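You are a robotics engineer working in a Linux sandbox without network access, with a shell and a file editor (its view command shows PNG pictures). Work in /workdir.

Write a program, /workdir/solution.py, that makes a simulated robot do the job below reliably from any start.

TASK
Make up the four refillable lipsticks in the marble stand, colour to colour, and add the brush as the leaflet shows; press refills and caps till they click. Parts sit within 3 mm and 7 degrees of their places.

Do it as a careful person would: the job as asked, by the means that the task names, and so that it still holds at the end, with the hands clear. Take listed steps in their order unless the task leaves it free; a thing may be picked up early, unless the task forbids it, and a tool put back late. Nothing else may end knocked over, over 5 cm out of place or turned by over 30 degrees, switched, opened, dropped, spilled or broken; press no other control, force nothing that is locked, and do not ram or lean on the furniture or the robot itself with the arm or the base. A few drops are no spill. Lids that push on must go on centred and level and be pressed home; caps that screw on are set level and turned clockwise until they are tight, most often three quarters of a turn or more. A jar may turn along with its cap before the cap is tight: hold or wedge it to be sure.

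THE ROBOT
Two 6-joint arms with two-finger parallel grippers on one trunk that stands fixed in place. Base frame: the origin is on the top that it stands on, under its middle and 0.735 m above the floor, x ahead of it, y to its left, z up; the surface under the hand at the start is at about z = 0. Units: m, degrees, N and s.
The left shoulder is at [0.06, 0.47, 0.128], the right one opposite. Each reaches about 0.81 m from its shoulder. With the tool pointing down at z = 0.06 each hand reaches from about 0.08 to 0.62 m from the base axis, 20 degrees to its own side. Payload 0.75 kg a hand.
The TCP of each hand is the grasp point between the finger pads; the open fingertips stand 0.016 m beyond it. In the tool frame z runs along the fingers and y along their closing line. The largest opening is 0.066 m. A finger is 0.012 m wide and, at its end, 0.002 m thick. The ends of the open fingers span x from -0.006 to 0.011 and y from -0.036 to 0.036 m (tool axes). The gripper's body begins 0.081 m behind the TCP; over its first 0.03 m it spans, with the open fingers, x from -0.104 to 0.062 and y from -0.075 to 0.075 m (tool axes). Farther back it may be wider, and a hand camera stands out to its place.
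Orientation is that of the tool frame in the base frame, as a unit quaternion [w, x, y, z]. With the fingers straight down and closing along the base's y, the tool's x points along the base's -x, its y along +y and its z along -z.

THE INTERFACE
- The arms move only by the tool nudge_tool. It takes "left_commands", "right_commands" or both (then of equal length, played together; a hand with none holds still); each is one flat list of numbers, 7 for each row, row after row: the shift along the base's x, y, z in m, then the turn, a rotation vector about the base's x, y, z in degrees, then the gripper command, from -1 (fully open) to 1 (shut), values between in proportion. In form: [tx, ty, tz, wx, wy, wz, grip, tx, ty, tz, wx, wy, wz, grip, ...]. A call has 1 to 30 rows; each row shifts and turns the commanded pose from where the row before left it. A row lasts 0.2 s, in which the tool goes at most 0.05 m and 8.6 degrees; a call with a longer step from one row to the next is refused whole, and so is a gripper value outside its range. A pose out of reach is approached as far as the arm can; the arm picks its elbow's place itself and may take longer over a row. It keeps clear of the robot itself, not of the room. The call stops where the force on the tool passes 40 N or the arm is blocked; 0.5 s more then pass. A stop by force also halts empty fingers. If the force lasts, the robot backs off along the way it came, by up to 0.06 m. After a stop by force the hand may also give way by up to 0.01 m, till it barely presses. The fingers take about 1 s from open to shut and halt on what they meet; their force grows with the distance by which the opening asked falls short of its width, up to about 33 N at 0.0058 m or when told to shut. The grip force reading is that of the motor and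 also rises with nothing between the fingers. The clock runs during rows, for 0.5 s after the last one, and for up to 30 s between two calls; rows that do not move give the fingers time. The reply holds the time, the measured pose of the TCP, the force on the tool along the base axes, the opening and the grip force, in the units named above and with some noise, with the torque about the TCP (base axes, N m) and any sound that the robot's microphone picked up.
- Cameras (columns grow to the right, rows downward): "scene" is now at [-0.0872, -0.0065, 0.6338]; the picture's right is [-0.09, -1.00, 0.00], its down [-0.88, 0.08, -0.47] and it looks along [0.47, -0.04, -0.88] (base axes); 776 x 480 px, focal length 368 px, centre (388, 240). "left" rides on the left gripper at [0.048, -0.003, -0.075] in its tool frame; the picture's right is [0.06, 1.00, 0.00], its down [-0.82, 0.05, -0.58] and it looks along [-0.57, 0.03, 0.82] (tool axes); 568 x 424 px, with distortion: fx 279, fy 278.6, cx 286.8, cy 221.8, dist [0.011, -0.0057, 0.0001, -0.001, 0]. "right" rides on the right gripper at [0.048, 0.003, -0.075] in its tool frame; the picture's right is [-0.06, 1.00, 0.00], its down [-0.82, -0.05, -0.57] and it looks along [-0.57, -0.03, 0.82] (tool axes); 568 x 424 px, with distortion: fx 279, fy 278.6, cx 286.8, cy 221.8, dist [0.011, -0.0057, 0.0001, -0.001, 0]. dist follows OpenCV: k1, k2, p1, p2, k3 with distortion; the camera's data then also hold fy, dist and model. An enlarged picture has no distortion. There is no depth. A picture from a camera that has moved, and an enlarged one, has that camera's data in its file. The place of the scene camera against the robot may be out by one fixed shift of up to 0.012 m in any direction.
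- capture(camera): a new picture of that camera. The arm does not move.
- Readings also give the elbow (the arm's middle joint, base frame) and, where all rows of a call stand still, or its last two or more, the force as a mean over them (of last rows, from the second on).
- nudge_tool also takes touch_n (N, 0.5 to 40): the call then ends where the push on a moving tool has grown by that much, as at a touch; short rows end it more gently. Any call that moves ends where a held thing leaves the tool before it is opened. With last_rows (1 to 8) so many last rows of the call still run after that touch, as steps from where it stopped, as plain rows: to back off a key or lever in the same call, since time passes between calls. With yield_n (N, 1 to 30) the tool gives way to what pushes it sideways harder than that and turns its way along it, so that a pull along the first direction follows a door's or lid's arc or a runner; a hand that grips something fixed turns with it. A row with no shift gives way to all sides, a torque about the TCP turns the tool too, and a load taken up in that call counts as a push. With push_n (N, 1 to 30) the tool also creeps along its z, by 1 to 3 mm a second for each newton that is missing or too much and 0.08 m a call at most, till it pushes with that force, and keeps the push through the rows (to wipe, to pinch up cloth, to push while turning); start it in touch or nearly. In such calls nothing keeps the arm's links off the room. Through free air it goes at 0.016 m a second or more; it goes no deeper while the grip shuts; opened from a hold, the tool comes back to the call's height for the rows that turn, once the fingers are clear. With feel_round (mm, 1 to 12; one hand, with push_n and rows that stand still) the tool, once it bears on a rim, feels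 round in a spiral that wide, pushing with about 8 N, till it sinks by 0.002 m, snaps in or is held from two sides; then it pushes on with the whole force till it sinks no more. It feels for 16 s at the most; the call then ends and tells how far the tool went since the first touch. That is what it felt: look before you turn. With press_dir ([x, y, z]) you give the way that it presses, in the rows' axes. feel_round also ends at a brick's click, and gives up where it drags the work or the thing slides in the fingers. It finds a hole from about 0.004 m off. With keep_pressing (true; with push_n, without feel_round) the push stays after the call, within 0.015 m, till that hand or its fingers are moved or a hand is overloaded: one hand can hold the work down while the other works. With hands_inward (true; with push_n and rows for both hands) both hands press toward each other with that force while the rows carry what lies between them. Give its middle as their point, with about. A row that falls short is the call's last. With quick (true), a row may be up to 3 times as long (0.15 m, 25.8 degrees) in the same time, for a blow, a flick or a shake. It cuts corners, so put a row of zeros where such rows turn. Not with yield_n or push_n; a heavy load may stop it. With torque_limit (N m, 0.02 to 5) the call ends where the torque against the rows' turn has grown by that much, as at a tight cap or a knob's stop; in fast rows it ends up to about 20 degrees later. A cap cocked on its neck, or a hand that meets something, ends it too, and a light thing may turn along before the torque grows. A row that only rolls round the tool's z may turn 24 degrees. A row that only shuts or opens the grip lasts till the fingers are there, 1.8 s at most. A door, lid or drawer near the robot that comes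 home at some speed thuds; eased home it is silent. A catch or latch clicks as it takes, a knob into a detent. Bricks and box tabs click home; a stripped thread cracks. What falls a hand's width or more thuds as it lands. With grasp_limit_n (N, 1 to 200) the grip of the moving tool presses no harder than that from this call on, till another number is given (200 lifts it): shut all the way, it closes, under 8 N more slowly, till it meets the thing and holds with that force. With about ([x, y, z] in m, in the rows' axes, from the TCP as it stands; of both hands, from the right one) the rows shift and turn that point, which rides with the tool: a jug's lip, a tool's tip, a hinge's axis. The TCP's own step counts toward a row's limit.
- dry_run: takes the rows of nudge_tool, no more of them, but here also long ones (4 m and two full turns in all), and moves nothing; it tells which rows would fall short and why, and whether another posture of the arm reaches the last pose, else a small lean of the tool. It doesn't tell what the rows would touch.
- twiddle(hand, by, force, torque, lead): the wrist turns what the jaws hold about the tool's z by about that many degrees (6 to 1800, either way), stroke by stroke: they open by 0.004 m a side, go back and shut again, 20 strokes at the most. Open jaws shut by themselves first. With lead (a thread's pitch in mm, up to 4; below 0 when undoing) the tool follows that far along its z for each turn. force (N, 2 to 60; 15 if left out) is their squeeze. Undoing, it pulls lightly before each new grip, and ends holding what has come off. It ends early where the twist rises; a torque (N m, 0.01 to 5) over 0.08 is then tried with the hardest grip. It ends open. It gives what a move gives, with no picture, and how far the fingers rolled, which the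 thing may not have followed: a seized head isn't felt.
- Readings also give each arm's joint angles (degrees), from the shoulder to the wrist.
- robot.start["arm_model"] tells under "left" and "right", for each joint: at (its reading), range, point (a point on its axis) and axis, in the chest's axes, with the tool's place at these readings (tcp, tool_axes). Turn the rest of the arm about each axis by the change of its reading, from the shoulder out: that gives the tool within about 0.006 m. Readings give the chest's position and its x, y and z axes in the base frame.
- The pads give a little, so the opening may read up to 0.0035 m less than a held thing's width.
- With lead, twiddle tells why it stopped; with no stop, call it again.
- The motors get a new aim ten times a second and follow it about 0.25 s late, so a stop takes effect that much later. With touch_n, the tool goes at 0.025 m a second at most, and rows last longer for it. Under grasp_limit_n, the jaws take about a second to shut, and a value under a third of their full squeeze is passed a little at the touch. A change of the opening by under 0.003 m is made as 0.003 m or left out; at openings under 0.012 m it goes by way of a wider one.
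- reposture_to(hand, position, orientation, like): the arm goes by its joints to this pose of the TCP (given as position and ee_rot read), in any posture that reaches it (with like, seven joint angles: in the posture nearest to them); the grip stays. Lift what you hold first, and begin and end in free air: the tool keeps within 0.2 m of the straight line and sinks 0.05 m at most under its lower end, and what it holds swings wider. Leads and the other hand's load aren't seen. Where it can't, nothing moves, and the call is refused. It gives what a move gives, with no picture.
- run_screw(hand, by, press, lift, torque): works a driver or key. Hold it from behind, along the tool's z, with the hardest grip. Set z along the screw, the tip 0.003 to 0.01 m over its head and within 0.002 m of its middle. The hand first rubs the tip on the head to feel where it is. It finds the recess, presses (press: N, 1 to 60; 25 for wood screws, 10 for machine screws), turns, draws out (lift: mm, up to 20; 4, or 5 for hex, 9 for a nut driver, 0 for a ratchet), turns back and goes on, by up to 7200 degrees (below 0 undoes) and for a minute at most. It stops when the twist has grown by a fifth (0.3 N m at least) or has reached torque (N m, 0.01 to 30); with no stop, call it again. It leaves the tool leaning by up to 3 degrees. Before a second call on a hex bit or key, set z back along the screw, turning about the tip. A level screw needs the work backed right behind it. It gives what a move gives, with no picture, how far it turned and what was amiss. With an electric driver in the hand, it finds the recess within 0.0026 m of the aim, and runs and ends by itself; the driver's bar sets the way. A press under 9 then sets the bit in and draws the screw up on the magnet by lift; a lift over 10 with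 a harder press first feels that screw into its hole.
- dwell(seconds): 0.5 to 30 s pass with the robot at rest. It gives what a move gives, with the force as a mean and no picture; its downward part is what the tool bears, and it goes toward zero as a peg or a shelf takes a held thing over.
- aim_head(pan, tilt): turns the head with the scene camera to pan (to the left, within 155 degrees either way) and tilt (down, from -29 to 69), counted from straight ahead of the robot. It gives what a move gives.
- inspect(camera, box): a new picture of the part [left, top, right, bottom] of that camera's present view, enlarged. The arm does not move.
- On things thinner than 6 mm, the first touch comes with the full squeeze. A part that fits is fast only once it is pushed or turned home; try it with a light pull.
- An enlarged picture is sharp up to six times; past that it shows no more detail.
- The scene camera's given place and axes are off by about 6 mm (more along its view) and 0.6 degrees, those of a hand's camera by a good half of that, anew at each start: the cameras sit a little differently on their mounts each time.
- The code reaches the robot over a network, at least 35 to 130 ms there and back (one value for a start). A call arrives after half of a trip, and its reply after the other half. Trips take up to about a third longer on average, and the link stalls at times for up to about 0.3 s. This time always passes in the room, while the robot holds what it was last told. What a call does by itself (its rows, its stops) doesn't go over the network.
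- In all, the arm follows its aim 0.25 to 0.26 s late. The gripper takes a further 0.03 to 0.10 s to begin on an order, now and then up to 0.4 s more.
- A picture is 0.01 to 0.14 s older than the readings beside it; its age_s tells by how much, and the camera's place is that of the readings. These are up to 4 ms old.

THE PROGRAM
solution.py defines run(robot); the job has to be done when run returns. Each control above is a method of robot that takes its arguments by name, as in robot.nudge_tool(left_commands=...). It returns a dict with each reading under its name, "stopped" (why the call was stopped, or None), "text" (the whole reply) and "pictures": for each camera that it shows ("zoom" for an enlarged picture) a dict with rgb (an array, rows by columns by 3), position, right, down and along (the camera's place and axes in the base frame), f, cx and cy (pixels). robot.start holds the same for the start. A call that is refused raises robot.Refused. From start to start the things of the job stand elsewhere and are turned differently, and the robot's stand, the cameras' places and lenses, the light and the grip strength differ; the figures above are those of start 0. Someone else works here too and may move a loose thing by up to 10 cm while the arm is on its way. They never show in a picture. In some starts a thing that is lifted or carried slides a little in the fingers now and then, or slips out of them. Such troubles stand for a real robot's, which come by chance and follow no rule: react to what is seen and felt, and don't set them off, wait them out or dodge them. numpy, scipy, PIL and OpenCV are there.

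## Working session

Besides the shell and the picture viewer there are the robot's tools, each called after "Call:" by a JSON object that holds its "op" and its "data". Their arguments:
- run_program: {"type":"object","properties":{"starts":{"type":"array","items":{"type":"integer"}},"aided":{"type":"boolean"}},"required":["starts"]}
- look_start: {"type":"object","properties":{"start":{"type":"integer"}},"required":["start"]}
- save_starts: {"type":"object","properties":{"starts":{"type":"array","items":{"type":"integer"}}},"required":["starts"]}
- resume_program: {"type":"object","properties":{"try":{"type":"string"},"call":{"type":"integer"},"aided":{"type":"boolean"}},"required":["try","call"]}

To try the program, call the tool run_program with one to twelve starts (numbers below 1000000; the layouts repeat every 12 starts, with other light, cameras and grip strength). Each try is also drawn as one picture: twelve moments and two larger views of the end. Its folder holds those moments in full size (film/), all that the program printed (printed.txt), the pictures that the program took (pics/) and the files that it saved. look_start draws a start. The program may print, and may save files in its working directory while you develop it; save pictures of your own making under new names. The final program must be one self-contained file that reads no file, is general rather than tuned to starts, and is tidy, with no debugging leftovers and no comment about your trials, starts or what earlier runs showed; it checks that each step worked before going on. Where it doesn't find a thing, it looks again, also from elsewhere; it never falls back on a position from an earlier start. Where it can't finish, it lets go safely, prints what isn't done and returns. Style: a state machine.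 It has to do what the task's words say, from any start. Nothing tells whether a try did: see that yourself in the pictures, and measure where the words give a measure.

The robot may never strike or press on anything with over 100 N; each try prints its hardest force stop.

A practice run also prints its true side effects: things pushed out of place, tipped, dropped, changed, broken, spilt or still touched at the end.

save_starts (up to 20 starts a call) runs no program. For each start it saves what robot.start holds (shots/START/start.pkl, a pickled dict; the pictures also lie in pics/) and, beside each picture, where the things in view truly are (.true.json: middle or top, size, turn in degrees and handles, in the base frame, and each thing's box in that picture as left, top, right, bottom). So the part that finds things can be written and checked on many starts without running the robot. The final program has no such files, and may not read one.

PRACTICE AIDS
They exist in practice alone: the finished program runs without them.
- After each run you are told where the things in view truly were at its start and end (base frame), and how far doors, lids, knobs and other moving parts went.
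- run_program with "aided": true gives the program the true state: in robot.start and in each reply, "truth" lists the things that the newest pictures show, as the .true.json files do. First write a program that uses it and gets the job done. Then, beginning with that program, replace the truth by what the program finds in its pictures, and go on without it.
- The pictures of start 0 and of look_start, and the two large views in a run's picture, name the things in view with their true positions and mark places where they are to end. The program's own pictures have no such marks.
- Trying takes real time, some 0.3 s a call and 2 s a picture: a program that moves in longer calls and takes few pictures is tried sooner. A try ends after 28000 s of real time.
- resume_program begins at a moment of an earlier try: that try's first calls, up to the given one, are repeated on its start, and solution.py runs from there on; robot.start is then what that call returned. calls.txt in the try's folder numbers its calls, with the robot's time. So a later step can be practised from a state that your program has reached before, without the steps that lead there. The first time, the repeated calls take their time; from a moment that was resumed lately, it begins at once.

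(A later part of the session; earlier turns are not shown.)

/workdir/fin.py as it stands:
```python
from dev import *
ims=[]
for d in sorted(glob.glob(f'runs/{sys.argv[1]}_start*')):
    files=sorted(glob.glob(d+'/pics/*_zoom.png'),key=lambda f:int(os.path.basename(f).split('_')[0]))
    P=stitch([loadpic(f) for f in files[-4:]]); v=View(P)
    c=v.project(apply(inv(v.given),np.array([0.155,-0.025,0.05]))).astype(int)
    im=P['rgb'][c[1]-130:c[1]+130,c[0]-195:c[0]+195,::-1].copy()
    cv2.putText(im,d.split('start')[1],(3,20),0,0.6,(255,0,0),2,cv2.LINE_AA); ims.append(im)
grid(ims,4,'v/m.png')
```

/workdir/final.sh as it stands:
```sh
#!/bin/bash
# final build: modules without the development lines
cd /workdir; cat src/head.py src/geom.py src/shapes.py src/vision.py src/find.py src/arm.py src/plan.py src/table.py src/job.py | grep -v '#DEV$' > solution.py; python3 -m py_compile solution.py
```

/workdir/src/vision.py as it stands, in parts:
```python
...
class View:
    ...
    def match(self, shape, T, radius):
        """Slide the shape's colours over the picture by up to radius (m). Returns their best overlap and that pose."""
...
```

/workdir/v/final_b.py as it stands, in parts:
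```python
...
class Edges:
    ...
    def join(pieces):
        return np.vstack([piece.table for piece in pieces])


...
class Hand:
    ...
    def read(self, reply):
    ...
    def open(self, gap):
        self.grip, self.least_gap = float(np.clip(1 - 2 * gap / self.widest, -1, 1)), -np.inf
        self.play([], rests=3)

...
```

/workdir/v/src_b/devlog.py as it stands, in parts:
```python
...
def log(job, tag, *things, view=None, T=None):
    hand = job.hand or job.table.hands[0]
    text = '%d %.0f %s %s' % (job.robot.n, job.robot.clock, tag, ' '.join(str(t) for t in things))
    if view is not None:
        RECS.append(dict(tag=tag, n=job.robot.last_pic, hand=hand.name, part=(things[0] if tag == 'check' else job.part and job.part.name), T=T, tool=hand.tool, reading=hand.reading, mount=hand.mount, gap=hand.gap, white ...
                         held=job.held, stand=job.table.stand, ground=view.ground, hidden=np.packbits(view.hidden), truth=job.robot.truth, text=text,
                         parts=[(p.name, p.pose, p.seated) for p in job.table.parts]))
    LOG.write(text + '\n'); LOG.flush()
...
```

Call:
{"op": "run_program", "data": {"starts": [206,375,347,366,365,305,376,353,346,338,390,357], "aided": false}}

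```text
start 206: the program ran to its end; ended at 771 s after 524 calls; force stops 0; side effects: none; picture: runs/037_start206/film.png
truly, at the start (base frame, m): marble stand middle [0.158, -0.024, 0.013], turned -105.0 degrees; lipstick case middle [0.022, 0.267, 0.019], turned -90.0 degrees; lipstick case middle [0.084, 0.174, 0.019], turned -90.0 degrees; lipstick case middle [0.02, 0.182, 0.019], turned -90.0 degrees; lipstick case middle [0.082, 0.262, 0.019], turned -90.0 degrees; short lip brush middle [0.168, -0.276, 0.017], turned 0.0 degrees; lipstick refill middle [0.089, -0.243, 0.032], turned -90.0 degrees; refill case cap middle [0.202, 0.176, 0.028], turned -90.0 degrees; lipstick refill middle [0.004, -0.243, 0.032], turned -40.0 degrees; refill case cap middle [0.144, 0.268, 0.028], turned -90.0 degrees; lipstick refill middle [0.104, -0.313, 0.032], turned 10.0 degrees; refill case cap middle [0.206, 0.261, 0.028], turned -90.0 degrees; lipstick refill middle [0.019, -0.313, 0.032], turned 60.0 degrees; refill case cap middle [0.142, 0.182, 0.028], turned -90.0 degrees; refill leaflet middle [0.395, -0.034, 0.133], turned -86.0 degrees; case tray middle [0.112, 0.222, 0.008], turned -90.0 degrees
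truly, at the end (base frame, m): marble stand middle [0.158, -0.024, 0.013], turned -105.0 degrees; lipstick case middle [0.188, 0.067, 0.029], turned -92.0 degrees; lipstick case middle [0.175, 0.019, 0.029], turned -69.0 degrees; lipstick case middle [0.162, -0.03, 0.029], turned -80.0 degrees; lipstick case middle [0.15, -0.078, 0.029], turned -90.0 degrees; short lip brush middle [0.138, -0.123, 0.069], turned -149.0 degrees; refill case cap middle [0.188, 0.067, 0.068], turned -123.0 degrees; refill case cap middle [0.175, 0.019, 0.068], turned -81.0 degrees; refill case cap middle [0.162, -0.03, 0.068], turned -82.0 degrees; refill case cap middle [0.15, -0.078, 0.068], turned -86.0 degrees; refill tray middle [0.079, -0.278, 0.009], turned -90.0 degrees; case tray middle [0.112, 0.222, 0.008], turned -90.0 degrees; refill leaflet middle [0.395, -0.034, 0.133], turned -86.0 degrees
All four lipsticks are made up and the brush is in place.
real 1010 s

start 375: the program ran to its end; ended at 735 s after 499 calls; force stops 0; side effects: none; picture: runs/037_start375/film.png
truly, at the start (base frame, m): marble stand middle [0.131, -0.011, 0.013], turned -87.0 degrees; lipstick case middle [0.022, 0.31, 0.019], turned -95.0 degrees; lipstick case middle [0.075, 0.211, 0.019], turned -95.0 degrees; lipstick case middle [0.012, 0.225, 0.019], turned -95.0 degrees; lipstick case middle [0.081, 0.299, 0.019], turned -95.0 degrees; short lip brush middle [0.2, -0.271, 0.017], turned -8.0 degrees; lipstick refill middle [0.127, -0.227, 0.032], turned -98.0 degrees; refill case cap middle [0.192, 0.202, 0.028], turned -95.0 degrees; lipstick refill middle [0.043, -0.215, 0.032], turned -48.0 degrees; refill case cap middle [0.143, 0.299, 0.028], turned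 -95.0 degrees; lipstick refill middle [0.132, -0.298, 0.032], turned 2.0 degrees; refill case cap middle [0.205, 0.287, 0.028], turned -95.0 degrees; lipstick refill middle [0.048, -0.286, 0.032], turned 52.0 degrees; refill case cap middle [0.133, 0.214, 0.028], turned -95.0 degrees; refill leaflet middle [0.468, -0.127, 0.133], turned -94.0 degrees; refill tray middle [0.112, -0.26, 0.009], turned -98.0 degrees
truly, at the end (base frame, m): marble stand middle [0.131, -0.011, 0.013], turned -87.0 degrees; lipstick case middle [0.132, 0.086, 0.029], turned -87.0 degrees; lipstick case middle [0.135, 0.036, 0.029], turned -102.0 degrees; lipstick case middle [0.137, -0.014, 0.029], turned -89.0 degrees; lipstick case middle [0.139, -0.064, 0.029], turned -88.0 degrees; short lip brush middle [0.141, -0.11, 0.069], turned -145.0 degrees; refill case cap middle [0.132, 0.086, 0.068], turned -123.0 degrees; refill case cap middle [0.135, 0.036, 0.068], turned -83.0 degrees; refill case cap middle [0.137, -0.014, 0.068], turned -91.0 degrees; refill case cap middle [0.139, -0.064, 0.068], turned -151.0 degrees; refill tray middle [0.112, -0.261, 0.009], turned -98.0 degrees; case tray middle [0.107, 0.257, 0.008], turned -95.0 degrees; refill leaflet middle [0.468, -0.127, 0.133], turned -94.0 degrees
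All four lipsticks are made up and the brush is in place.
real 947 s

start 347: the program ran to its end; ended at 825 s after 559 calls; force stops 0; side effects: none; picture: runs/037_start347/film.png
truly, at the start (base frame, m): marble stand middle [0.139, -0.016, 0.013], turned -74.0 degrees; lipstick case middle [0.023, 0.297, 0.019], turned -94.0 degrees; lipstick case middle [0.078, 0.199, 0.019], turned -94.0 degrees; lipstick case middle [0.014, 0.212, 0.019], turned -94.0 degrees; lipstick case middle [0.082, 0.287, 0.019], turned -94.0 degrees; short lip brush middle [0.199, -0.283, 0.017], turned -8.0 degrees; lipstick refill middle [0.126, -0.238, 0.032], turned -98.0 degrees; refill case cap middle [0.195, 0.193, 0.028], turned -94.0 degrees; lipstick refill middle [0.042, -0.226, 0.032], turned -48.0 degrees; refill case cap middle [0.144, 0.289, 0.028], turned -94.0 degrees; lipstick refill middle [0.131, -0.309, 0.032], turned 2.0 degrees; refill case cap middle [0.206, 0.278, 0.028], turned -94.0 degrees; lipstick refill middle [0.047, -0.297, 0.032], turned 52.0 degrees; refill case cap middle [0.136, 0.203, 0.028], turned -94.0 degrees; refill leaflet middle [0.402, -0.092, 0.133], turned -86.0 degrees; refill tray middle [0.111, -0.271, 0.009], turned -98.0 degrees
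truly, at the end (base frame, m): marble stand middle [0.139, -0.015, 0.013], turned -74.0 degrees; lipstick case middle [0.118, 0.078, 0.029], turned -78.0 degrees; lipstick case middle [0.132, 0.031, 0.029], turned -74.0 degrees; lipstick case middle [0.146, -0.017, 0.029], turned -73.0 degrees; lipstick case middle [0.16, -0.065, 0.029], turned -103.0 degrees; short lip brush middle [0.173, -0.11, 0.069], turned -89.0 degrees; refill case cap middle [0.118, 0.078, 0.068], turned -107.0 degrees; refill case cap middle [0.132, 0.031, 0.068], turned -127.0 degrees; refill case cap middle [0.146, -0.017, 0.068], turned -66.0 degrees; refill case cap middle [0.16, -0.065, 0.068], turned -156.0 degrees; refill tray middle [0.113, -0.274, 0.009], turned -98.0 degrees; case tray middle [0.109, 0.245, 0.008], turned -94.0 degrees; refill leaflet middle [0.402, -0.092, 0.133], turned -86.0 degrees
All four lipsticks are made up and the brush is in place.
real 1018 s

start 366: the program ran to its end; ended at 743 s after 516 calls; force stops 0; side effects: none; picture: runs/037_start366/film.png
truly, at the start (base frame, m): marble stand middle [0.161, -0.024, 0.013], turned -102.0 degrees; lipstick case middle [0.029, 0.27, 0.019], turned -90.0 degrees; lipstick case middle [0.091, 0.177, 0.019], turned -90.0 degrees; lipstick case middle [0.027, 0.185, 0.019], turned -90.0 degrees; lipstick case middle [0.089, 0.265, 0.019], turned -90.0 degrees; short lip brush middle [0.215, -0.281, 0.017], turned -3.0 degrees; lipstick refill middle [0.138, -0.242, 0.032], turned -93.0 degrees; refill case cap middle [0.209, 0.18, 0.028], turned -90.0 degrees; lipstick refill middle [0.054, -0.237, 0.032], turned -43.0 degrees; refill case cap middle [0.151, 0.271, 0.028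], turned -90.0 degrees; lipstick refill middle [0.149, -0.313, 0.032], turned 7.0 degrees; refill case cap middle [0.213, 0.266, 0.028], turned -90.0 degrees; lipstick refill middle [0.065, -0.308, 0.032], turned 57.0 degrees; refill case cap middle [0.149, 0.185, 0.028], turned -90.0 degrees; refill leaflet middle [0.429, 0.018, 0.133], turned -104.0 degrees; refill tray middle [0.126, -0.277, 0.009], turned -93.0 degrees
truly, at the end (base frame, m): marble stand middle [0.161, -0.024, 0.013], turned -102.0 degrees; lipstick case middle [0.188, 0.069, 0.029], turned -96.0 degrees; lipstick case middle [0.177, 0.02, 0.029], turned -40.0 degrees; lipstick case middle [0.166, -0.029, 0.029], turned -89.0 degrees; lipstick case middle [0.156, -0.077, 0.029], turned -44.0 degrees; short lip brush middle [0.146, -0.123, 0.069], turned -147.0 degrees; refill case cap middle [0.188, 0.069, 0.068], turned -131.0 degrees; refill case cap middle [0.177, 0.02, 0.068], turned -77.0 degrees; refill case cap middle [0.166, -0.029, 0.068], turned -104.0 degrees; refill case cap middle [0.156, -0.077, 0.068], turned -99.0 degrees; refill tray middle [0.128, -0.275, 0.009], turned -93.0 degrees; case tray middle [0.119, 0.225, 0.008], turned -90.0 degrees; refill leaflet middle [0.429, 0.018, 0.133], turned -104.0 degrees
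All four lipsticks are made up and the brush is in place.
real 947 s

start 365: the program ran to its end; ended at 752 s after 538 calls; force stops 0; side effects: none; picture: runs/037_start365/film.png
truly, at the start (base frame, m): marble stand middle [0.163, -0.031, 0.013], turned -76.0 degrees; lipstick case middle [0.086, 0.264, 0.019], turned -91.0 degrees; lipstick case middle [0.147, 0.17, 0.019], turned -91.0 degrees; lipstick case middle [0.083, 0.179, 0.019], turned -91.0 degrees; lipstick case middle [0.146, 0.258, 0.019], turned -91.0 degrees; short lip brush middle [0.23, -0.276, 0.017], turned 0.0 degrees; lipstick refill middle [0.151, -0.242, 0.032], turned -90.0 degrees; refill case cap middle [0.265, 0.171, 0.028], turned -91.0 degrees; lipstick refill middle [0.066, -0.242, 0.032], turned -40.0 degrees; refill case cap middle [0.208, 0.263, 0.028], turned -91.0 degrees; lipstick refill middle [0.166, -0.312, 0.032], turned 10.0 degrees; refill case cap middle [0.27, 0.257, 0.028], turned -91.0 degrees; lipstick refill middle [0.081, -0.312, 0.032], turned 60.0 degrees; refill case cap middle [0.205, 0.178, 0.028], turned -91.0 degrees; refill leaflet middle [0.455, 0.007, 0.133], turned -89.0 degrees; case tray middle [0.176, 0.218, 0.008], turned -91.0 degrees
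truly, at the end (base frame, m): marble stand middle [0.163, -0.031, 0.013], turned -76.0 degrees; lipstick case middle [0.146, 0.063, 0.029], turned -106.0 degrees; lipstick case middle [0.158, 0.015, 0.029], turned -103.0 degrees; lipstick case middle [0.17, -0.033, 0.029], turned -88.0 degrees; lipstick case middle [0.182, -0.081, 0.029], turned -76.0 degrees; short lip brush middle [0.194, -0.127, 0.069], turned -105.0 degrees; refill case cap middle [0.146, 0.063, 0.068], turned -119.0 degrees; refill case cap middle [0.158, 0.015, 0.068], turned -67.0 degrees; refill case cap middle [0.17, -0.033, 0.068], turned -70.0 degrees; refill case cap middle [0.182, -0.081, 0.068], turned -140.0 degrees; refill tray middle [0.144, -0.277, 0.009], turned -90.0 degrees; case tray middle [0.176, 0.218, 0.008], turned -91.0 degrees
All four lipsticks are made up and the brush is in place.
real 954 s

start 305: the program ran to its end; ended at 731 s after 516 calls; force stops 0; side effects: none; picture: runs/037_start305/film.png
truly, at the start (base frame, m): marble stand middle [0.163, -0.031, 0.013], turned -76.0 degrees; lipstick case middle [0.086, 0.264, 0.019], turned -91.0 degrees; lipstick case middle [0.147, 0.17, 0.019], turned -91.0 degrees; lipstick case middle [0.083, 0.179, 0.019], turned -91.0 degrees; lipstick case middle [0.146, 0.258, 0.019], turned -91.0 degrees; short lip brush middle [0.23, -0.276, 0.017], turned 0.0 degrees; lipstick refill middle [0.151, -0.242, 0.032], turned -90.0 degrees; refill case cap middle [0.265, 0.171, 0.028], turned -91.0 degrees; lipstick refill middle [0.066, -0.242, 0.032], turned -40.0 degrees; refill case cap middle [0.208, 0.263, 0.028], turned -91.0 degrees; lipstick refill middle [0.166, -0.312, 0.032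], turned 10.0 degrees; refill case cap middle [0.27, 0.257, 0.028], turned -91.0 degrees; lipstick refill middle [0.081, -0.312, 0.032], turned 60.0 degrees; refill case cap middle [0.205, 0.178, 0.028], turned -91.0 degrees; refill leaflet middle [0.455, 0.007, 0.133], turned -89.0 degrees; case tray middle [0.176, 0.218, 0.008], turned -91.0 degrees
truly, at the end (base frame, m): marble stand middle [0.163, -0.031, 0.013], turned -76.0 degrees; lipstick case middle [0.145, 0.064, 0.029], turned -91.0 degrees; lipstick case middle [0.158, 0.015, 0.029], turned -92.0 degrees; lipstick case middle [0.17, -0.033, 0.029], turned -106.0 degrees; lipstick case middle [0.182, -0.082, 0.029], turned -88.0 degrees; short lip brush middle [0.194, -0.126, 0.069], turned -91.0 degrees; refill case cap middle [0.145, 0.064, 0.068], turned -122.0 degrees; refill case cap middle [0.158, 0.015, 0.068], turned -72.0 degrees; refill case cap middle [0.17, -0.033, 0.068], turned -76.0 degrees; refill case cap middle [0.182, -0.082, 0.068], turned -126.0 degrees; refill tray middle [0.142, -0.278, 0.009], turned -90.0 degrees; case tray middle [0.176, 0.218, 0.008], turned -91.0 degrees
All four lipsticks are made up and the brush is in place.
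real 920 s

start 376: the program ran to its end; ended at 758 s after 529 calls; force stops 0; side effects: none; picture: runs/037_start376/film.png
truly, at the start (base frame, m): marble stand middle [0.103, -0.028, 0.013], turned -89.0 degrees; lipstick case middle [0.032, 0.262, 0.019], turned -86.0 degrees; lipstick case middle [0.1, 0.173, 0.019], turned -86.0 degrees; lipstick case middle [0.036, 0.177, 0.019], turned -86.0 degrees; lipstick case middle [0.092, 0.261, 0.019], turned -86.0 degrees; short lip brush middle [0.193, -0.279, 0.017], turned -4.0 degrees; lipstick refill middle [0.117, -0.24, 0.032], turned -94.0 degrees; refill case cap middle [0.218, 0.184, 0.028], turned -86.0 degrees; lipstick refill middle [0.032, -0.234, 0.032], turned -44.0 degrees; refill case cap middle [0.153, 0.271, 0.028], turned -86.0 degrees; lipstick refill middle [0.127, -0.311, 0.032], turned 6.0 degrees; refill case cap middle [0.216, 0.27, 0.028], turned -86.0 degrees; lipstick refill middle [0.042, -0.304, 0.032], turned 56.0 degrees; refill case cap middle [0.157, 0.185, 0.028], turned -86.0 degrees; refill leaflet middle [0.436, 0.028, 0.133], turned -99.0 degrees; case tray middle [0.125, 0.223, 0.008], turned -86.0 degrees
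truly, at the end (base frame, m): marble stand middle [0.103, -0.027, 0.013], turned -89.0 degrees; lipstick case middle [0.108, 0.069, 0.029], turned -73.0 degrees; lipstick case middle [0.108, 0.019, 0.029], turned -133.0 degrees; lipstick case middle [0.109, -0.031, 0.029], turned -120.0 degrees; lipstick case middle [0.11, -0.081, 0.029], turned -63.0 degrees; short lip brush middle [0.111, -0.128, 0.069], turned -149.0 degrees; refill case cap middle [0.108, 0.069, 0.068], turned -103.0 degrees; refill case cap middle [0.108, 0.019, 0.068], turned -61.0 degrees; refill case cap middle [0.109, -0.031, 0.068], turned -76.0 degrees; refill case cap middle [0.11, -0.081, 0.068], turned -151.0 degrees; refill tray middle [0.105, -0.274, 0.009], turned -94.0 degrees; case tray middle [0.125, 0.223, 0.008], turned -86.0 degrees; refill leaflet middle [0.436, 0.028, 0.133], turned -99.0 degrees
All four lipsticks are made up and the brush is in place.
real 975 s

start 353: the program ran to its end; ended at 760 s after 500 calls; force stops 0; side effects: none; picture: runs/037_start353/film.png
truly, at the start (base frame, m): marble stand middle [0.163, -0.031, 0.013], turned -76.0 degrees; lipstick case middle [0.086, 0.264, 0.019], turned -91.0 degrees; lipstick case middle [0.147, 0.17, 0.019], turned -91.0 degrees; lipstick case middle [0.083, 0.179, 0.019], turned -91.0 degrees; lipstick case middle [0.146, 0.258, 0.019], turned -91.0 degrees; short lip brush middle [0.23, -0.276, 0.017], turned 0.0 degrees; lipstick refill middle [0.151, -0.242, 0.032], turned -90.0 degrees; refill case cap middle [0.265, 0.171, 0.028], turned -91.0 degrees; lipstick refill middle [0.066, -0.242, 0.032], turned -40.0 degrees; refill case cap middle [0.208, 0.263, 0.028],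 turned -91.0 degrees; lipstick refill middle [0.166, -0.312, 0.032], turned 10.0 degrees; refill case cap middle [0.27, 0.257, 0.028], turned -91.0 degrees; lipstick refill middle [0.081, -0.312, 0.032], turned 60.0 degrees; refill case cap middle [0.205, 0.178, 0.028], turned -91.0 degrees; refill leaflet middle [0.455, 0.007, 0.133], turned -89.0 degrees; case tray middle [0.176, 0.218, 0.008], turned -91.0 degrees
truly, at the end (base frame, m): marble stand middle [0.163, -0.031, 0.013], turned -76.0 degrees; lipstick case middle [0.145, 0.064, 0.029], turned -106.0 degrees; lipstick case middle [0.157, 0.015, 0.029], turned -111.0 degrees; lipstick case middle [0.17, -0.034, 0.029], turned -99.0 degrees; lipstick case middle [0.182, -0.082, 0.029], turned -86.0 degrees; short lip brush middle [0.193, -0.127, 0.069], turned -91.0 degrees; refill case cap middle [0.145, 0.064, 0.068], turned -108.0 degrees; refill case cap middle [0.157, 0.015, 0.068], turned -79.0 degrees; refill case cap middle [0.17, -0.034, 0.068], turned -70.0 degrees; refill case cap middle [0.182, -0.082, 0.068], turned 179.0 degrees; refill tray middle [0.143, -0.275, 0.009], turned -89.0 degrees; case tray middle [0.176, 0.218, 0.008], turned -91.0 degrees
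All four lipsticks are made up and the brush is in place.
real 967 s

start 346: the program ran to its end; ended at 737 s after 495 calls; force stops 0; side effects: none; picture: runs/037_start346/film.png
truly, at the start (base frame, m): marble stand middle [0.119, -0.029, 0.013], turned -85.0 degrees; lipstick case middle [0.006, 0.289, 0.019], turned -89.0 degrees; lipstick case middle [0.069, 0.197, 0.019], turned -89.0 degrees; lipstick case middle [0.005, 0.204, 0.019], turned -89.0 degrees; lipstick case middle [0.066, 0.285, 0.019], turned -89.0 degrees; short lip brush middle [0.172, -0.264, 0.017], turned 2.0 degrees; lipstick refill middle [0.091, -0.233, 0.032], turned -88.0 degrees; refill case cap middle [0.187, 0.2, 0.028], turned -89.0 degrees; lipstick refill middle [0.007, -0.237, 0.032], turned -38.0 degrees; refill case cap middle [0.128, 0.292, 0.028], turned -89.0 degrees; lipstick refill middle [0.109, -0.303, 0.032], turned 12.0 degrees; refill case cap middle [0.19, 0.286, 0.028], turned -89.0 degrees; lipstick refill middle [0.024, -0.306, 0.032], turned 62.0 degrees; refill case cap middle [0.127, 0.206, 0.028], turned -89.0 degrees; refill leaflet middle [0.392, -0.031, 0.133], turned -102.0 degrees; refill tray middle [0.083, -0.269, 0.009], turned -88.0 degrees
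truly, at the end (base frame, m): marble stand middle [0.119, -0.028, 0.013], turned -85.0 degrees; lipstick case middle [0.117, 0.069, 0.029], turned -85.0 degrees; lipstick case middle [0.121, 0.019, 0.029], turned -108.0 degrees; lipstick case middle [0.125, -0.031, 0.029], turned -95.0 degrees; lipstick case middle [0.128, -0.081, 0.029], turned -84.0 degrees; short lip brush middle [0.132, -0.127, 0.069], turned -71.0 degrees; refill case cap middle [0.117, 0.069, 0.068], turned -116.0 degrees; refill case cap middle [0.121, 0.019, 0.068], turned -63.0 degrees; refill case cap middle [0.125, -0.031, 0.068], turned -69.0 degrees; refill case cap middle [0.128, -0.081, 0.068], turned -136.0 degrees; refill tray middle [0.084, -0.27, 0.009], turned -88.0 degrees; case tray middle [0.097, 0.245, 0.008], turned -89.0 degrees; refill leaflet middle [0.392, -0.031, 0.133], turned -102.0 degrees
All four lipsticks are made up and the brush is in place.
real 948 s

start 338: the program ran to its end; ended at 802 s after 542 calls; force stops 0; side effects: none; picture: runs/037_start338/film.png
truly, at the start (base frame, m): marble stand middle [0.158, -0.024, 0.013], turned -105.0 degrees; lipstick case middle [0.022, 0.267, 0.019], turned -90.0 degrees; lipstick case middle [0.084, 0.174, 0.019], turned -90.0 degrees; lipstick case middle [0.02, 0.182, 0.019], turned -90.0 degrees; lipstick case middle [0.082, 0.262, 0.019], turned -90.0 degrees; short lip brush middle [0.168, -0.276, 0.017], turned 0.0 degrees; lipstick refill middle [0.089, -0.243, 0.032], turned -90.0 degrees; refill case cap middle [0.202, 0.176, 0.028], turned -90.0 degrees; lipstick refill middle [0.004, -0.243, 0.032], turned -40.0 degrees; refill case cap middle [0.144, 0.268, 0.028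], turned -90.0 degrees; lipstick refill middle [0.104, -0.313, 0.032], turned 10.0 degrees; refill case cap middle [0.206, 0.261, 0.028], turned -90.0 degrees; lipstick refill middle [0.019, -0.313, 0.032], turned 60.0 degrees; refill case cap middle [0.142, 0.182, 0.028], turned -90.0 degrees; refill leaflet middle [0.395, -0.034, 0.133], turned -86.0 degrees; case tray middle [0.112, 0.222, 0.008], turned -90.0 degrees
truly, at the end (base frame, m): marble stand middle [0.158, -0.024, 0.013], turned -105.0 degrees; lipstick case middle [0.187, 0.067, 0.029], turned -105.0 degrees; lipstick case middle [0.175, 0.019, 0.029], turned -36.0 degrees; lipstick case middle [0.162, -0.03, 0.029], turned -110.0 degrees; lipstick case middle [0.149, -0.078, 0.029], turned -72.0 degrees; short lip brush middle [0.138, -0.123, 0.069], turned -149.0 degrees; refill case cap middle [0.187, 0.067, 0.068], turned -119.0 degrees; refill case cap middle [0.175, 0.019, 0.068], turned -87.0 degrees; refill case cap middle [0.162, -0.03, 0.068], turned -96.0 degrees; refill case cap middle [0.149, -0.078, 0.068], turned -93.0 degrees; refill tray middle [0.08, -0.276, 0.009], turned -90.0 degrees; case tray middle [0.112, 0.222, 0.008], turned -90.0 degrees; refill leaflet middle [0.395, -0.034, 0.133], turned -86.0 degrees
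All four lipsticks are made up and the brush is in place.
real 1027 s

start 390: the program ran to its end; ended at 756 s after 480 calls; force stops 0; side effects: none; picture: runs/037_start390/film.png
truly, at the start (base frame, m): marble stand middle [0.161, -0.024, 0.013], turned -102.0 degrees; lipstick case middle [0.029, 0.27, 0.019], turned -90.0 degrees; lipstick case middle [0.091, 0.177, 0.019], turned -90.0 degrees; lipstick case middle [0.027, 0.185, 0.019], turned -90.0 degrees; lipstick case middle [0.089, 0.265, 0.019], turned -90.0 degrees; short lip brush middle [0.215, -0.281, 0.017], turned -3.0 degrees; lipstick refill middle [0.138, -0.242, 0.032], turned -93.0 degrees; refill case cap middle [0.209, 0.18, 0.028], turned -90.0 degrees; lipstick refill middle [0.054, -0.237, 0.032], turned -43.0 degrees; refill case cap middle [0.151, 0.271, 0.028], turned -90.0 degrees; lipstick refill middle [0.149, -0.313, 0.032], turned 7.0 degrees; refill case cap middle [0.213, 0.266, 0.028], turned -90.0 degrees; lipstick refill middle [0.065, -0.308, 0.032], turned 57.0 degrees; refill case cap middle [0.149, 0.185, 0.028], turned -90.0 degrees; refill leaflet middle [0.429, 0.018, 0.133], turned -104.0 degrees; refill tray middle [0.126, -0.277, 0.009], turned -93.0 degrees
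truly, at the end (base frame, m): marble stand middle [0.161, -0.024, 0.013], turned -102.0 degrees; lipstick case middle [0.188, 0.069, 0.029], turned -114.0 degrees; lipstick case middle [0.177, 0.02, 0.029], turned -57.0 degrees; lipstick case middle [0.167, -0.029, 0.029], turned -89.0 degrees; lipstick case middle [0.155, -0.078, 0.029], turned -99.0 degrees; short lip brush middle [0.146, -0.122, 0.069], turned -147.0 degrees; refill case cap middle [0.188, 0.069, 0.068], turned -154.0 degrees; refill case cap middle [0.177, 0.02, 0.068], turned -84.0 degrees; refill case cap middle [0.167, -0.029, 0.068], turned -98.0 degrees; refill case cap middle [0.155, -0.078, 0.068], turned -111.0 degrees; refill tray middle [0.127, -0.277, 0.009], turned -93.0 degrees; case tray middle [0.119, 0.225, 0.008], turned -90.0 degrees; refill leaflet middle [0.429, 0.018, 0.133], turned -104.0 degrees
All four lipsticks are made up and the brush is in place.
real 971 s

start 357: the program ran to its end; ended at 742 s after 517 calls; force stops 0; side effects: none; picture: runs/037_start357/film.png
truly, at the start (base frame, m): marble stand middle [0.13, -0.029, 0.013], turned -80.0 degrees; lipstick case middle [0.021, 0.272, 0.019], turned -86.0 degrees; lipstick case middle [0.09, 0.184, 0.019], turned -86.0 degrees; lipstick case middle [0.025, 0.187, 0.019], turned -86.0 degrees; lipstick case middle [0.081, 0.272, 0.019], turned -86.0 degrees; short lip brush middle [0.182, -0.273, 0.017], turned -3.0 degrees; lipstick refill middle [0.105, -0.236, 0.032], turned -93.0 degrees; refill case cap middle [0.207, 0.195, 0.028], turned -86.0 degrees; lipstick refill middle [0.02, -0.232, 0.032], turned -43.0 degrees; refill case cap middle [0.142, 0.282, 0.028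], turned -86.0 degrees; lipstick refill middle [0.117, -0.306, 0.032], turned 7.0 degrees; refill case cap middle [0.205, 0.281, 0.028], turned -86.0 degrees; lipstick refill middle [0.032, -0.302, 0.032], turned 57.0 degrees; refill case cap middle [0.147, 0.196, 0.028], turned -86.0 degrees; refill leaflet middle [0.442, -0.077, 0.133], turned -81.0 degrees; case tray middle [0.114, 0.234, 0.008], turned -86.0 degrees
truly, at the end (base frame, m): marble stand middle [0.13, -0.029, 0.013], turned -80.0 degrees; lipstick case middle [0.119, 0.068, 0.029], turned -80.0 degrees; lipstick case middle [0.129, 0.018, 0.029], turned -85.0 degrees; lipstick case middle [0.137, -0.031, 0.029], turned -80.0 degrees; lipstick case middle [0.146, -0.08, 0.029], turned -56.0 degrees; short lip brush middle [0.153, -0.126, 0.069], turned -95.0 degrees; refill case cap middle [0.119, 0.068, 0.068], turned -112.0 degrees; refill case cap middle [0.129, 0.018, 0.068], turned -55.0 degrees; refill case cap middle [0.137, -0.031, 0.068], turned -57.0 degrees; refill case cap middle [0.146, -0.08, 0.068], turned -128.0 degrees; refill tray middle [0.095, -0.269, 0.009], turned -92.0 degrees; case tray middle [0.114, 0.234, 0.008], turned -86.0 degrees; refill leaflet middle [0.442, -0.077, 0.133], turned -81.0 degrees
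All four lipsticks are made up and the brush is in place.
real 931 s
```

```bash
cd /workdir && ./final.sh && cat > nm.py <<'EOF'
import glob,sys,re
for d in sorted(glob.glob(f'runs/{sys.argv[1]}_start*')):
    L=open(d+'/log.txt').read().split('\n'); part=''; ev=[]; lo={}; pr=[]
    for l in L:
        w=l.split()
        if len(w)<3: continue
        t=w[2]
        if t=='plan': part=' '.join(w[3:5])
        if t in ('BLOCKED','UPSET','back_out','withdraw','reconsider','lay_aside','set_down','feel','gone','STAND','recover','examine'): ev.append(f'{part}:{t}@{w[0]}')
        if t in ('stand','held','part'): lo[t]=min(lo.get(t,(9,)),(float(w[3]),part,w[0]))
        if t=='check': s=float([x for x in w[3:] if re.match(r'\d\.\d\d$',x)][0]); lo[t]=min(lo.get(t,(9,)),(s,' '.join(w[3:5]),w[0]))
        if t=='pressed' and w[-1]=='True': pr.append(float(w[-2]))
        if t=='overview' and 'ov' not in lo: lo['ov']=w[-1]
    print(d[-3:],'clicks',len(pr),'max %.0f'%max(pr),lo,'\n    ',ev)
EOF
python3 nm.py 037; python3 fin.py 037 && cp v/m.png v/m_end.png
```

```text
206 clicks 8 max 21 {'ov': '0.67', 'stand': (0.72, '', '17'), 'part': (0.61, 'brush cost', '469'), 'held': (0.71, 'brush cost', '479'), 'check': (0.63, 'brush 0.63', '523')} 
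     ['brush cost:BLOCKED@492', 'brush cost:back_out@492', 'brush cost:withdraw@494']
305 clicks 8 max 20 {'ov': '0.82', 'stand': (0.62, '', '14'), 'part': (0.65, 'brush cost', '479'), 'held': (0.62, 'brush cost', '490'), 'check': (0.66, 'ruby refill', '187')} 
     []
338 clicks 8 max 23 {'ov': '0.80', 'stand': (0.7, '', '14'), 'part': (0.0, 'coral case', '95'), 'held': (0.6, 'brush cost', '521'), 'check': (0.67, 'petal refill', '298')} 
     ['coral case:examine@102', 'coral cap:BLOCKED@443', 'coral cap:feel@443', 'brush cost:BLOCKED@511', 'brush cost:back_out@511', 'brush cost:withdraw@513']
346 clicks 8 max 20 {'ov': '0.83', 'stand': (0.24, 'brush cost', '456'), 'part': (0.51, 'brush cost', '445'), 'held': (0.63, 'brush cost', '475'), 'check': (0.68, 'plum refill', '300')} 
     ['brush cost:reconsider@456', 'brush cost:withdraw@463']
347 clicks 8 max 21 {'ov': '0.76', 'stand': (0.76, 'brush cost', '536'), 'part': (0.63, 'petal case', '61'), 'held': (0.57, 'brush cost', '539'), 'check': (0.62, 'plum refill', '356')} 
     []
353 clicks 8 max 21 {'ov': '0.80', 'stand': (0.74, '', '17'), 'part': (0.0, 'plum cap', '308'), 'held': (0.59, 'brush cost', '471'), 'check': (0.64, 'petal refill', '269')} 
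     ['plum cap:examine@315', 'plum cap:BLOCKED@342', 'plum cap:feel@342']
357 clicks 8 max 19 {'ov': '0.63', 'stand': (0.7, '', '14'), 'part': (0.62, 'petal case', '59'), 'held': (0.67, 'brush cost', '466'), 'check': (0.63, 'petal refill', '260')} 
     ['brush cost:BLOCKED@471', 'brush cost:back_out@471', 'brush cost:withdraw@473']
365 clicks 8 max 18 {'ov': '0.80', 'stand': (0.83, '', '14'), 'part': (0.67, 'plum refill', '264'), 'held': (0.6, 'brush cost', '517'), 'check': (0.65, 'plum refill', '293')} 
     ['brush cost:BLOCKED@507', 'brush cost:back_out@507', 'brush cost:withdraw@509']
366 clicks 8 max 24 {'ov': '0.84', 'stand': (0.79, '', '17'), 'part': (0.0, 'coral case', '87'), 'held': (0.74, 'brush cost', '483'), 'check': (0.67, 'petal refill', '272')} 
     ['coral case:examine@94']
375 clicks 8 max 22 {'ov': '0.74', 'stand': (0.83, 'brush cost', '466'), 'part': (0.65, 'petal case', '52'), 'held': (0.64, 'brush cost', '470'), 'check': (0.65, 'ruby refill', '177')} 
     []
376 clicks 8 max 20 {'ov': '0.79', 'stand': (0.81, '', '17'), 'part': (0.0, 'ruby case', '123'), 'held': (0.76, 'brush cost', '481'), 'check': (0.64, 'petal case', '84')} 
     ['ruby case:examine@130', 'brush cost:BLOCKED@486', 'brush cost:back_out@486', 'brush cost:withdraw@488']
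390 clicks 8 max 24 {'ov': '0.79', 'stand': (0.45, '', '14'), 'part': (0.58, 'ruby refill', '140'), 'held': (0.6, 'brush cost', '455'), 'check': (0.64, 'petal case', '77')} 
     []
```

View /workdir/v/m_end.png

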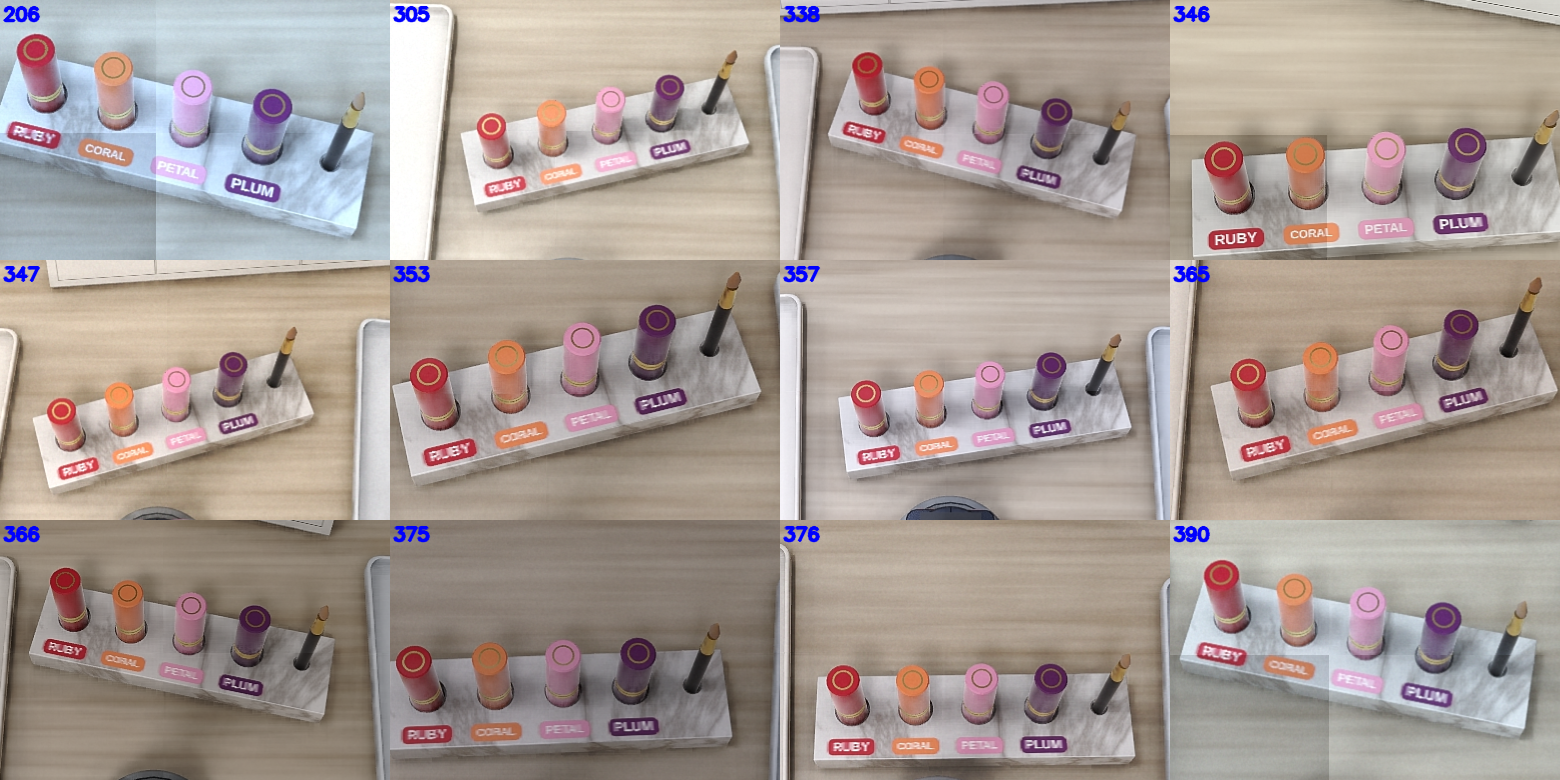

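```bash
cd /workdir && for k in 206 338 357 365 376; do echo "== $k"; awk '/plan brush/{f=1} f' runs/037_start$k/log.txt | grep -vE " (travel|over|approach|grasp|carry|choose|aim|align|lower) ?" | sed -n '5,40p' | cut -c1-130; done; sed -n 1,30p runs/037_start390/log.txt | cut -c1-150
```

```text
== 206
474 698 shut 8.4 33.0
477 702 held 0.85 [5.3 -0.6 -0.6 0.3 3.3 0.5]
477 702 use cost 0.09 True
479 709 same 0.71 0.85 [-2.4 0.4 -4.0 -0.1 -2.7 -0.2]
479 709 held 0.71 [-0.0 0.0 0.0 -0.0 0.0 0.0]
479 709 stand 0.76
479 709 off [-1.5 -0.1 1.0 0.4 -0.2 0.5]
479 709 foot [0.7 -1.6 79.4] [-0.6 -1.3 80.4] tilt 1.4
483 715 same 0.75 0.83 [0.4 0.5 -1.4 -0.2 -0.1 -0.2]
483 715 held 0.75 [-0.0 0.0 0.0 -0.0 -0.0 0.0]
483 715 stand 0.89
483 715 off [0.2 0.3 -1.2 0.0 -0.1 0.1]
483 715 foot [0.1 -0.1 8.3] [0.4 0.2 7.1] tilt 0.1
484 717 push [1.0 -1.1 1.0] [-0.6 0.1 1.5] 2.8 lag 0.0 False
485 718 corrected [0.1 1.5 4.9]
486 719 corrected [-0.7 0.7 3.4]
487 720 corrected [-0.3 -1.0 3.4]
488 721 corrected [0.4 -0.5 4.5]
489 722 push [-0.1 0.4 1.4] [-0.3 0.0 1.8] 3.1 lag 0.0 False
490 724 push [-0.5 0.6 -1.3] [-1.5 -0.3 2.2] 3.5 lag 0.8 False
491 725 push [0.2 1.5 -1.4] [-1.3 -0.4 6.6] 7.9 lag 4.2 False
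492 726 push [1.8 2.1 -1.5] [0.0 -0.9 10.1] 11.4 lag 7.4 False
492 726 BLOCKED 
492 726 back_out 
494 729 withdraw 
497 732 held 0.82 [-5.0 -0.0 -3.8 0.1 -5.5 0.1]
497 732 use cost 0.38 True
499 735 same 0.75 0.81 [1.0 0.1 -1.2 -0.0 0.3 -0.1]
499 735 held 0.75 [-0.0 0.0 0.0 0.0 -0.0 -0.0]
499 735 stand 0.83
499 735 off [-1.4 -0.2 0.3 -0.2 -0.1 -0.0]
499 735 foot [0.6 0.3 86.2] [-0.7 -0.2 86.5] tilt 0.0
502 739 same 0.60 0.88 [1.7 0.3 0.7 -0.1 1.4 -0.1]
502 739 held 0.88 [1.7 0.3 0.7 -0.1 1.4 -0.1]
502 739 stand 0.92
502 739 off [1.1 -0.5 -0.9 0.2 0.1 -0.0]
== 338
497 734 shut 8.5 32.8
500 738 held 0.83 [4.4 -1.4 1.9 0.7 4.3 0.9]
500 738 use cost 0.10 True
502 745 same 0.72 0.82 [-2.8 0.7 -4.1 -0.3 -3.0 -0.3]
502 745 held 0.72 [-0.0 -0.0 0.0 -0.0 -0.0 0.0]
502 745 stand 0.77
502 745 off [-1.6 -0.1 0.2 0.3 -0.4 0.4]
502 745 foot [2.3 -1.3 79.5] [1.1 -1.0 79.8] tilt 1.3
505 749 same 0.73 0.84 [-1.3 0.7 -2.7 -0.3 -1.6 -0.4]
505 749 held 0.73 [-0.0 -0.0 0.0 -0.0 0.0 0.0]
505 749 stand 0.93
505 749 off [-0.1 -0.8 0.6 0.0 0.2 0.1]
505 749 foot [-0.6 0.0 6.1] [-0.9 -0.8 6.7] tilt 0.4
506 751 corrected [0.9 0.5 4.9]
507 752 corrected [0.7 -0.4 3.7]
508 753 push [0.7 -0.2 2.3] [0.2 1.4 2.6] 1.5 lag 0.3 False
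509 754 push [0.5 -0.2 0.1] [0.5 -0.7 4.4] 3.3 lag 1.6 False
510 755 push [1.8 0.9 0.1] [0.9 0.3 9.1] 8.0 lag 5.0 False
511 756 push [3.2 2.1 -0.2] [1.0 0.6 12.3] 11.2 lag 8.1 False
511 756 BLOCKED 
511 756 back_out 
513 760 withdraw 
516 763 held 0.75 [-5.5 1.0 -7.7 -0.5 -7.2 -0.7]
516 763 use cost 0.39 True
518 766 same 0.83 0.79 [2.2 0.1 2.7 -0.0 2.3 -0.0]
518 766 held 0.83 [-0.0 -0.0 0.0 0.0 -0.0 -0.0]
518 766 stand 0.83
518 766 off [-0.4 0.5 -0.5 -0.0 -0.1 0.1]
518 766 foot [-0.7 -0.4 86.4] [-1.0 0.0 85.9] tilt 0.2
521 772 same 0.60 0.83 [2.5 -0.1 2.9 0.0 2.5 0.0]
521 772 held 0.60 [-0.0 -0.0 0.0 -0.0 0.0 0.0]
521 772 stand 0.95
521 772 off [0.4 -0.5 -0.5 0.1 0.1 -0.2]
521 772 foot [0.4 -1.8 5.9] [0.7 -2.2 5.4] tilt 0.6
522 774 corrected [0.0 0.9 4.7]
523 775 push [-0.4 0.1 1.8] [0.2 0.5 2.0] 0.3 lag 0.0 False
== 357
457 664 shut 8.5 33.3
460 667 held 0.82 [4.2 -0.1 1.6 -0.0 4.4 -0.1]
460 667 use cost 0.26 True
463 675 same 0.75 0.86 [-1.8 0.0 -4.1 0.0 -2.3 0.0]
463 675 held 0.75 [0.0 0.0 -0.0 -0.0 -0.0 -0.0]
463 675 stand 0.86
463 675 off [0.2 0.4 2.9 -0.5 0.2 0.3]
463 675 foot [0.1 -4.0 81.2] [0.1 -4.1 84.1] tilt 2.6
466 680 same 0.67 0.82 [-2.8 0.1 -5.1 -0.0 -3.3 -0.0]
466 680 held 0.67 [0.0 0.0 -0.0 0.0 -0.0 -0.0]
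466 680 stand 0.96
466 680 off [1.7 -0.3 -1.0 -0.2 0.2 -0.0]
466 680 foot [-0.5 0.1 8.2] [1.0 -0.4 7.2] tilt 0.2
467 681 corrected [0.2 -0.1 3.9]
468 682 push [0.3 -0.1 2.1] [0.1 0.7 2.1] 0.1 lag 0.1 False
469 684 push [0.7 1.4 0.8] [0.6 0.4 4.9] 2.9 lag 2.3 False
470 685 push [-0.7 3.9 0.6] [-1.1 0.4 9.0] 7.0 lag 5.4 False
471 686 push [-0.8 4.2 0.4] [-2.0 0.8 11.2] 9.2 lag 8.8 False
471 686 BLOCKED 
471 686 back_out 
473 689 withdraw 
476 692 held 0.96 [-4.5 0.5 -7.7 -0.2 -6.9 -0.3]
476 692 use cost 0.44 True
478 695 same 0.84 0.94 [-0.1 -0.4 -0.1 0.1 -0.1 0.2]
478 695 held 0.84 [0.0 0.0 -0.0 -0.0 -0.0 -0.0]
478 695 stand 0.82
478 695 off [-1.3 0.6 0.7 -0.0 -0.1 0.1]
478 695 foot [-0.4 -1.3 83.8] [-1.6 -0.7 84.5] tilt 0.3
481 699 same 0.60 0.86 [2.1 -0.1 2.7 0.1 2.3 0.1]
481 699 held 0.86 [2.1 -0.1 2.7 0.1 2.3 0.1]
481 699 stand 0.92
481 699 off [1.2 -0.5 -0.8 0.3 -0.1 -0.3]
481 699 foot [-0.2 -0.4 5.4] [0.5 2.7 5.0] tilt 2.3
484 702 same 0.76 0.82 [-2.7 0.9 -3.6 -0.3 -3.0 -0.5]
484 702 held 0.76 [0.0 0.0 -0.0 0.0 0.0 -0.0]
484 702 stand 0.95
== 365
469 665 shut 8.6 25.1
472 668 held 0.84 [-0.2 -0.0 -2.5 -0.1 -0.5 -0.2]
472 668 use cost 0.19 True
474 675 same 0.85 0.88 [1.0 0.1 -1.3 0.1 0.4 0.1]
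474 675 held 0.85 [0.0 0.0 0.0 0.0 0.0 -0.0]
474 675 stand 0.86
474 675 off [-1.0 -0.2 1.8 -0.1 -0.0 0.5]
474 675 foot [-0.4 -2.9 80.4] [-1.5 -3.2 82.3] tilt 1.9
477 679 same 0.58 0.83 [3.1 -0.1 2.4 0.2 2.8 0.2]
477 679 held 0.83 [3.1 -0.1 2.4 0.2 2.8 0.2]
477 679 stand 0.90
477 679 off [1.3 -0.1 -0.2 -0.2 0.2 -0.2]
477 679 foot [-0.5 -1.0 5.1] [0.6 2.4 6.1] tilt 2.3
480 682 same 0.76 0.82 [-3.6 0.0 -2.2 -0.0 -3.2 -0.0]
480 682 held 0.76 [0.0 0.0 0.0 0.0 -0.0 0.0]
480 682 stand 0.92
480 682 off [0.1 0.6 -0.5 -0.1 0.1 0.2]
480 682 foot [-0.2 -0.4 6.9] [-0.3 0.1 6.4] tilt 0.3
481 684 push [-2.0 -0.5 2.8] [1.8 -0.6 1.6] 0.0 lag 0.7 False
482 684 corrected [1.3 0.2 3.9]
483 686 corrected [0.1 3.6 6.7]
484 686 corrected [-0.2 -0.3 3.4]
485 688 push [0.6 -1.6 -0.5] [0.9 0.6 2.8] 1.2 lag 0.0 False
486 688 corrected [-1.5 1.4 5.7]
487 690 corrected [1.0 1.2 2.8]
488 690 corrected [1.1 -0.4 4.9]
489 692 corrected [-0.6 -1.8 1.2]
490 692 corrected [-2.1 1.4 6.0]
491 693 corrected [1.0 -0.1 5.0]
492 695 push [1.8 -0.7 2.4] [-0.2 0.1 2.3] 0.7 lag 0.4 False
493 696 corrected [-1.8 -1.0 3.3]
494 696 corrected [0.7 0.8 5.5]
495 698 push [1.3 0.9 2.1] [0.9 0.4 2.1] 0.5 lag 0.1 False
496 699 corrected [-1.2 -1.7 2.2]
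497 700 corrected [-0.0 1.2 5.3]
498 701 push [-1.5 1.9 2.7] [0.0 0.6 2.4] 0.8 lag 0.7 False
== 376
468 678 shut 8.6 31.1
471 681 held 0.90 [1.9 -0.5 -1.1 0.3 1.1 0.4]
471 681 use cost 0.08 True
474 689 same 0.88 0.90 [0.0 0.2 0.1 -0.1 0.0 -0.2]
474 689 held 0.88 [0.0 0.0 -0.0 0.0 -0.0 -0.0]
474 689 stand 0.90
474 689 off [-1.6 -0.5 -0.3 -0.1 -0.5 0.1]
474 689 foot [1.0 -2.3 82.5] [-0.2 -2.9 82.2] tilt 1.5
477 693 same 0.62 0.88 [3.0 -0.3 5.0 0.1 3.6 0.1]
477 693 held 0.88 [3.0 -0.3 5.0 0.1 3.6 0.1]
477 693 stand 0.93
477 693 off [0.5 -0.4 -0.3 -0.1 -0.1 -0.1]
477 693 foot [-0.3 0.7 6.5] [4.1 4.5 5.7] tilt 3.4
481 698 same 0.76 0.87 [-0.2 0.1 -2.5 -0.0 -1.0 -0.0]
481 698 held 0.76 [0.0 0.0 -0.0 0.0 -0.0 0.0]
481 698 stand 0.92
481 698 off [-0.3 0.2 0.3 0.0 -0.0 -0.1]
481 698 foot [-0.1 0.6 7.8] [-0.4 0.8 8.1] tilt 0.4
482 699 push [-0.5 1.1 1.5] [-1.6 0.8 2.6] 4.5 lag 0.0 False
483 700 corrected [0.3 0.4 4.6]
484 702 push [-0.2 -0.2 2.1] [-0.3 1.0 1.7] 3.6 lag 0.1 False
485 703 push [0.5 0.9 0.0] [-2.4 -0.5 5.5] 7.4 lag 1.5 False
486 704 push [1.9 2.5 -0.3] [-0.2 -0.9 10.4] 12.3 lag 4.5 False
486 704 BLOCKED 
486 704 back_out 
488 707 withdraw 
491 710 held 0.84 [-2.9 0.6 -5.0 -0.2 -4.4 -0.3]
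491 710 use cost 0.12 True
493 712 same 0.83 0.93 [-1.2 0.2 -1.7 -0.1 -1.3 -0.1]
493 712 held 0.83 [0.0 0.0 -0.0 0.0 -0.0 0.0]
493 712 stand 0.86
493 712 off [-1.3 0.2 0.6 -0.0 -0.2 0.0]
493 712 foot [1.0 0.2 86.6] [-0.1 0.4 87.3] tilt 0.3
495 715 same 0.84 0.86 [0.7 -0.0 0.3 0.0 0.5 0.0]
495 715 held 0.84 [0.0 0.0 -0.0 0.0 0.0 0.0]
495 715 stand 0.95
0 0 prepare 
1 2 travel cost 0.00 [0.0 0.0 0.0]
3 5 fingers 1.00 [3.3 -2.0 5.3 -0.2 -0.2 -0.2]
4 8 travel cost 0.00 [0.0 0.0 0.0]
6 10 fingers 1.00 [2.2 -0.1 -6.5 0.1 -0.1 0.3]
6 10 survey 
6 10 travel cost 0.00 [0.0 0.0 0.0]
12 13 overview [165.4 -20.7 28.8 -102.4] 0.79
12 13 found brush 0.88 [219.6 -278.9 16.4] [-0.1 -1.0 -0.0] True
12 13 found petal cap 0.83 [217.0 268.1 27.1] [-0.0 0.0 1.0] True
12 13 found coral cap 0.82 [155.1 274.1 27.0] [-0.0 0.0 1.0] True
12 13 found plum case 0.79 [93.0 268.2 18.8] [-0.0 -0.0 1.0] True
12 13 found coral refill 0.77 [57.3 -234.9 32.1] [-0.0 0.0 1.0] True
12 13 found plum refill 0.77 [68.4 -306.4 32.0] [-0.0 0.0 1.0] True
12 13 found coral case 0.75 [95.7 181.1 19.1] [0.0 0.1 1.0] True
12 13 found plum cap 0.74 [153.5 188.5 26.9] [-0.0 0.0 1.0] True
12 13 found ruby cap 0.73 [213.3 182.3 26.8] [-0.0 0.0 1.0] True
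12 13 found ruby refill 0.71 [142.4 -239.9 32.2] [-0.0 0.0 1.0] True
12 13 found petal refill 0.71 [154.9 -312.9 31.8] [-0.0 0.0 1.0] True
12 13 found ruby case 0.64 [32.7 273.3 18.7] [-0.0 -0.0 1.0] True
12 13 found petal case 0.63 [31.3 189.0 19.0] [0.0 0.0 1.0] True
12 13 choose 
12 13 calibrate 
12 13 travel cost 0.00 [0.0 0.0 0.0]
14 45 stand 0.45
14 45 off [-0.3 8.2 2.8 2.1 -0.6 -0.2]
14 45 choose 
14 45 calibrate 
14 45 travel cost 0.00 [0.0 0.0 0.0]
15 51 travel cost 0.00 [0.0 0.0 0.0]
```

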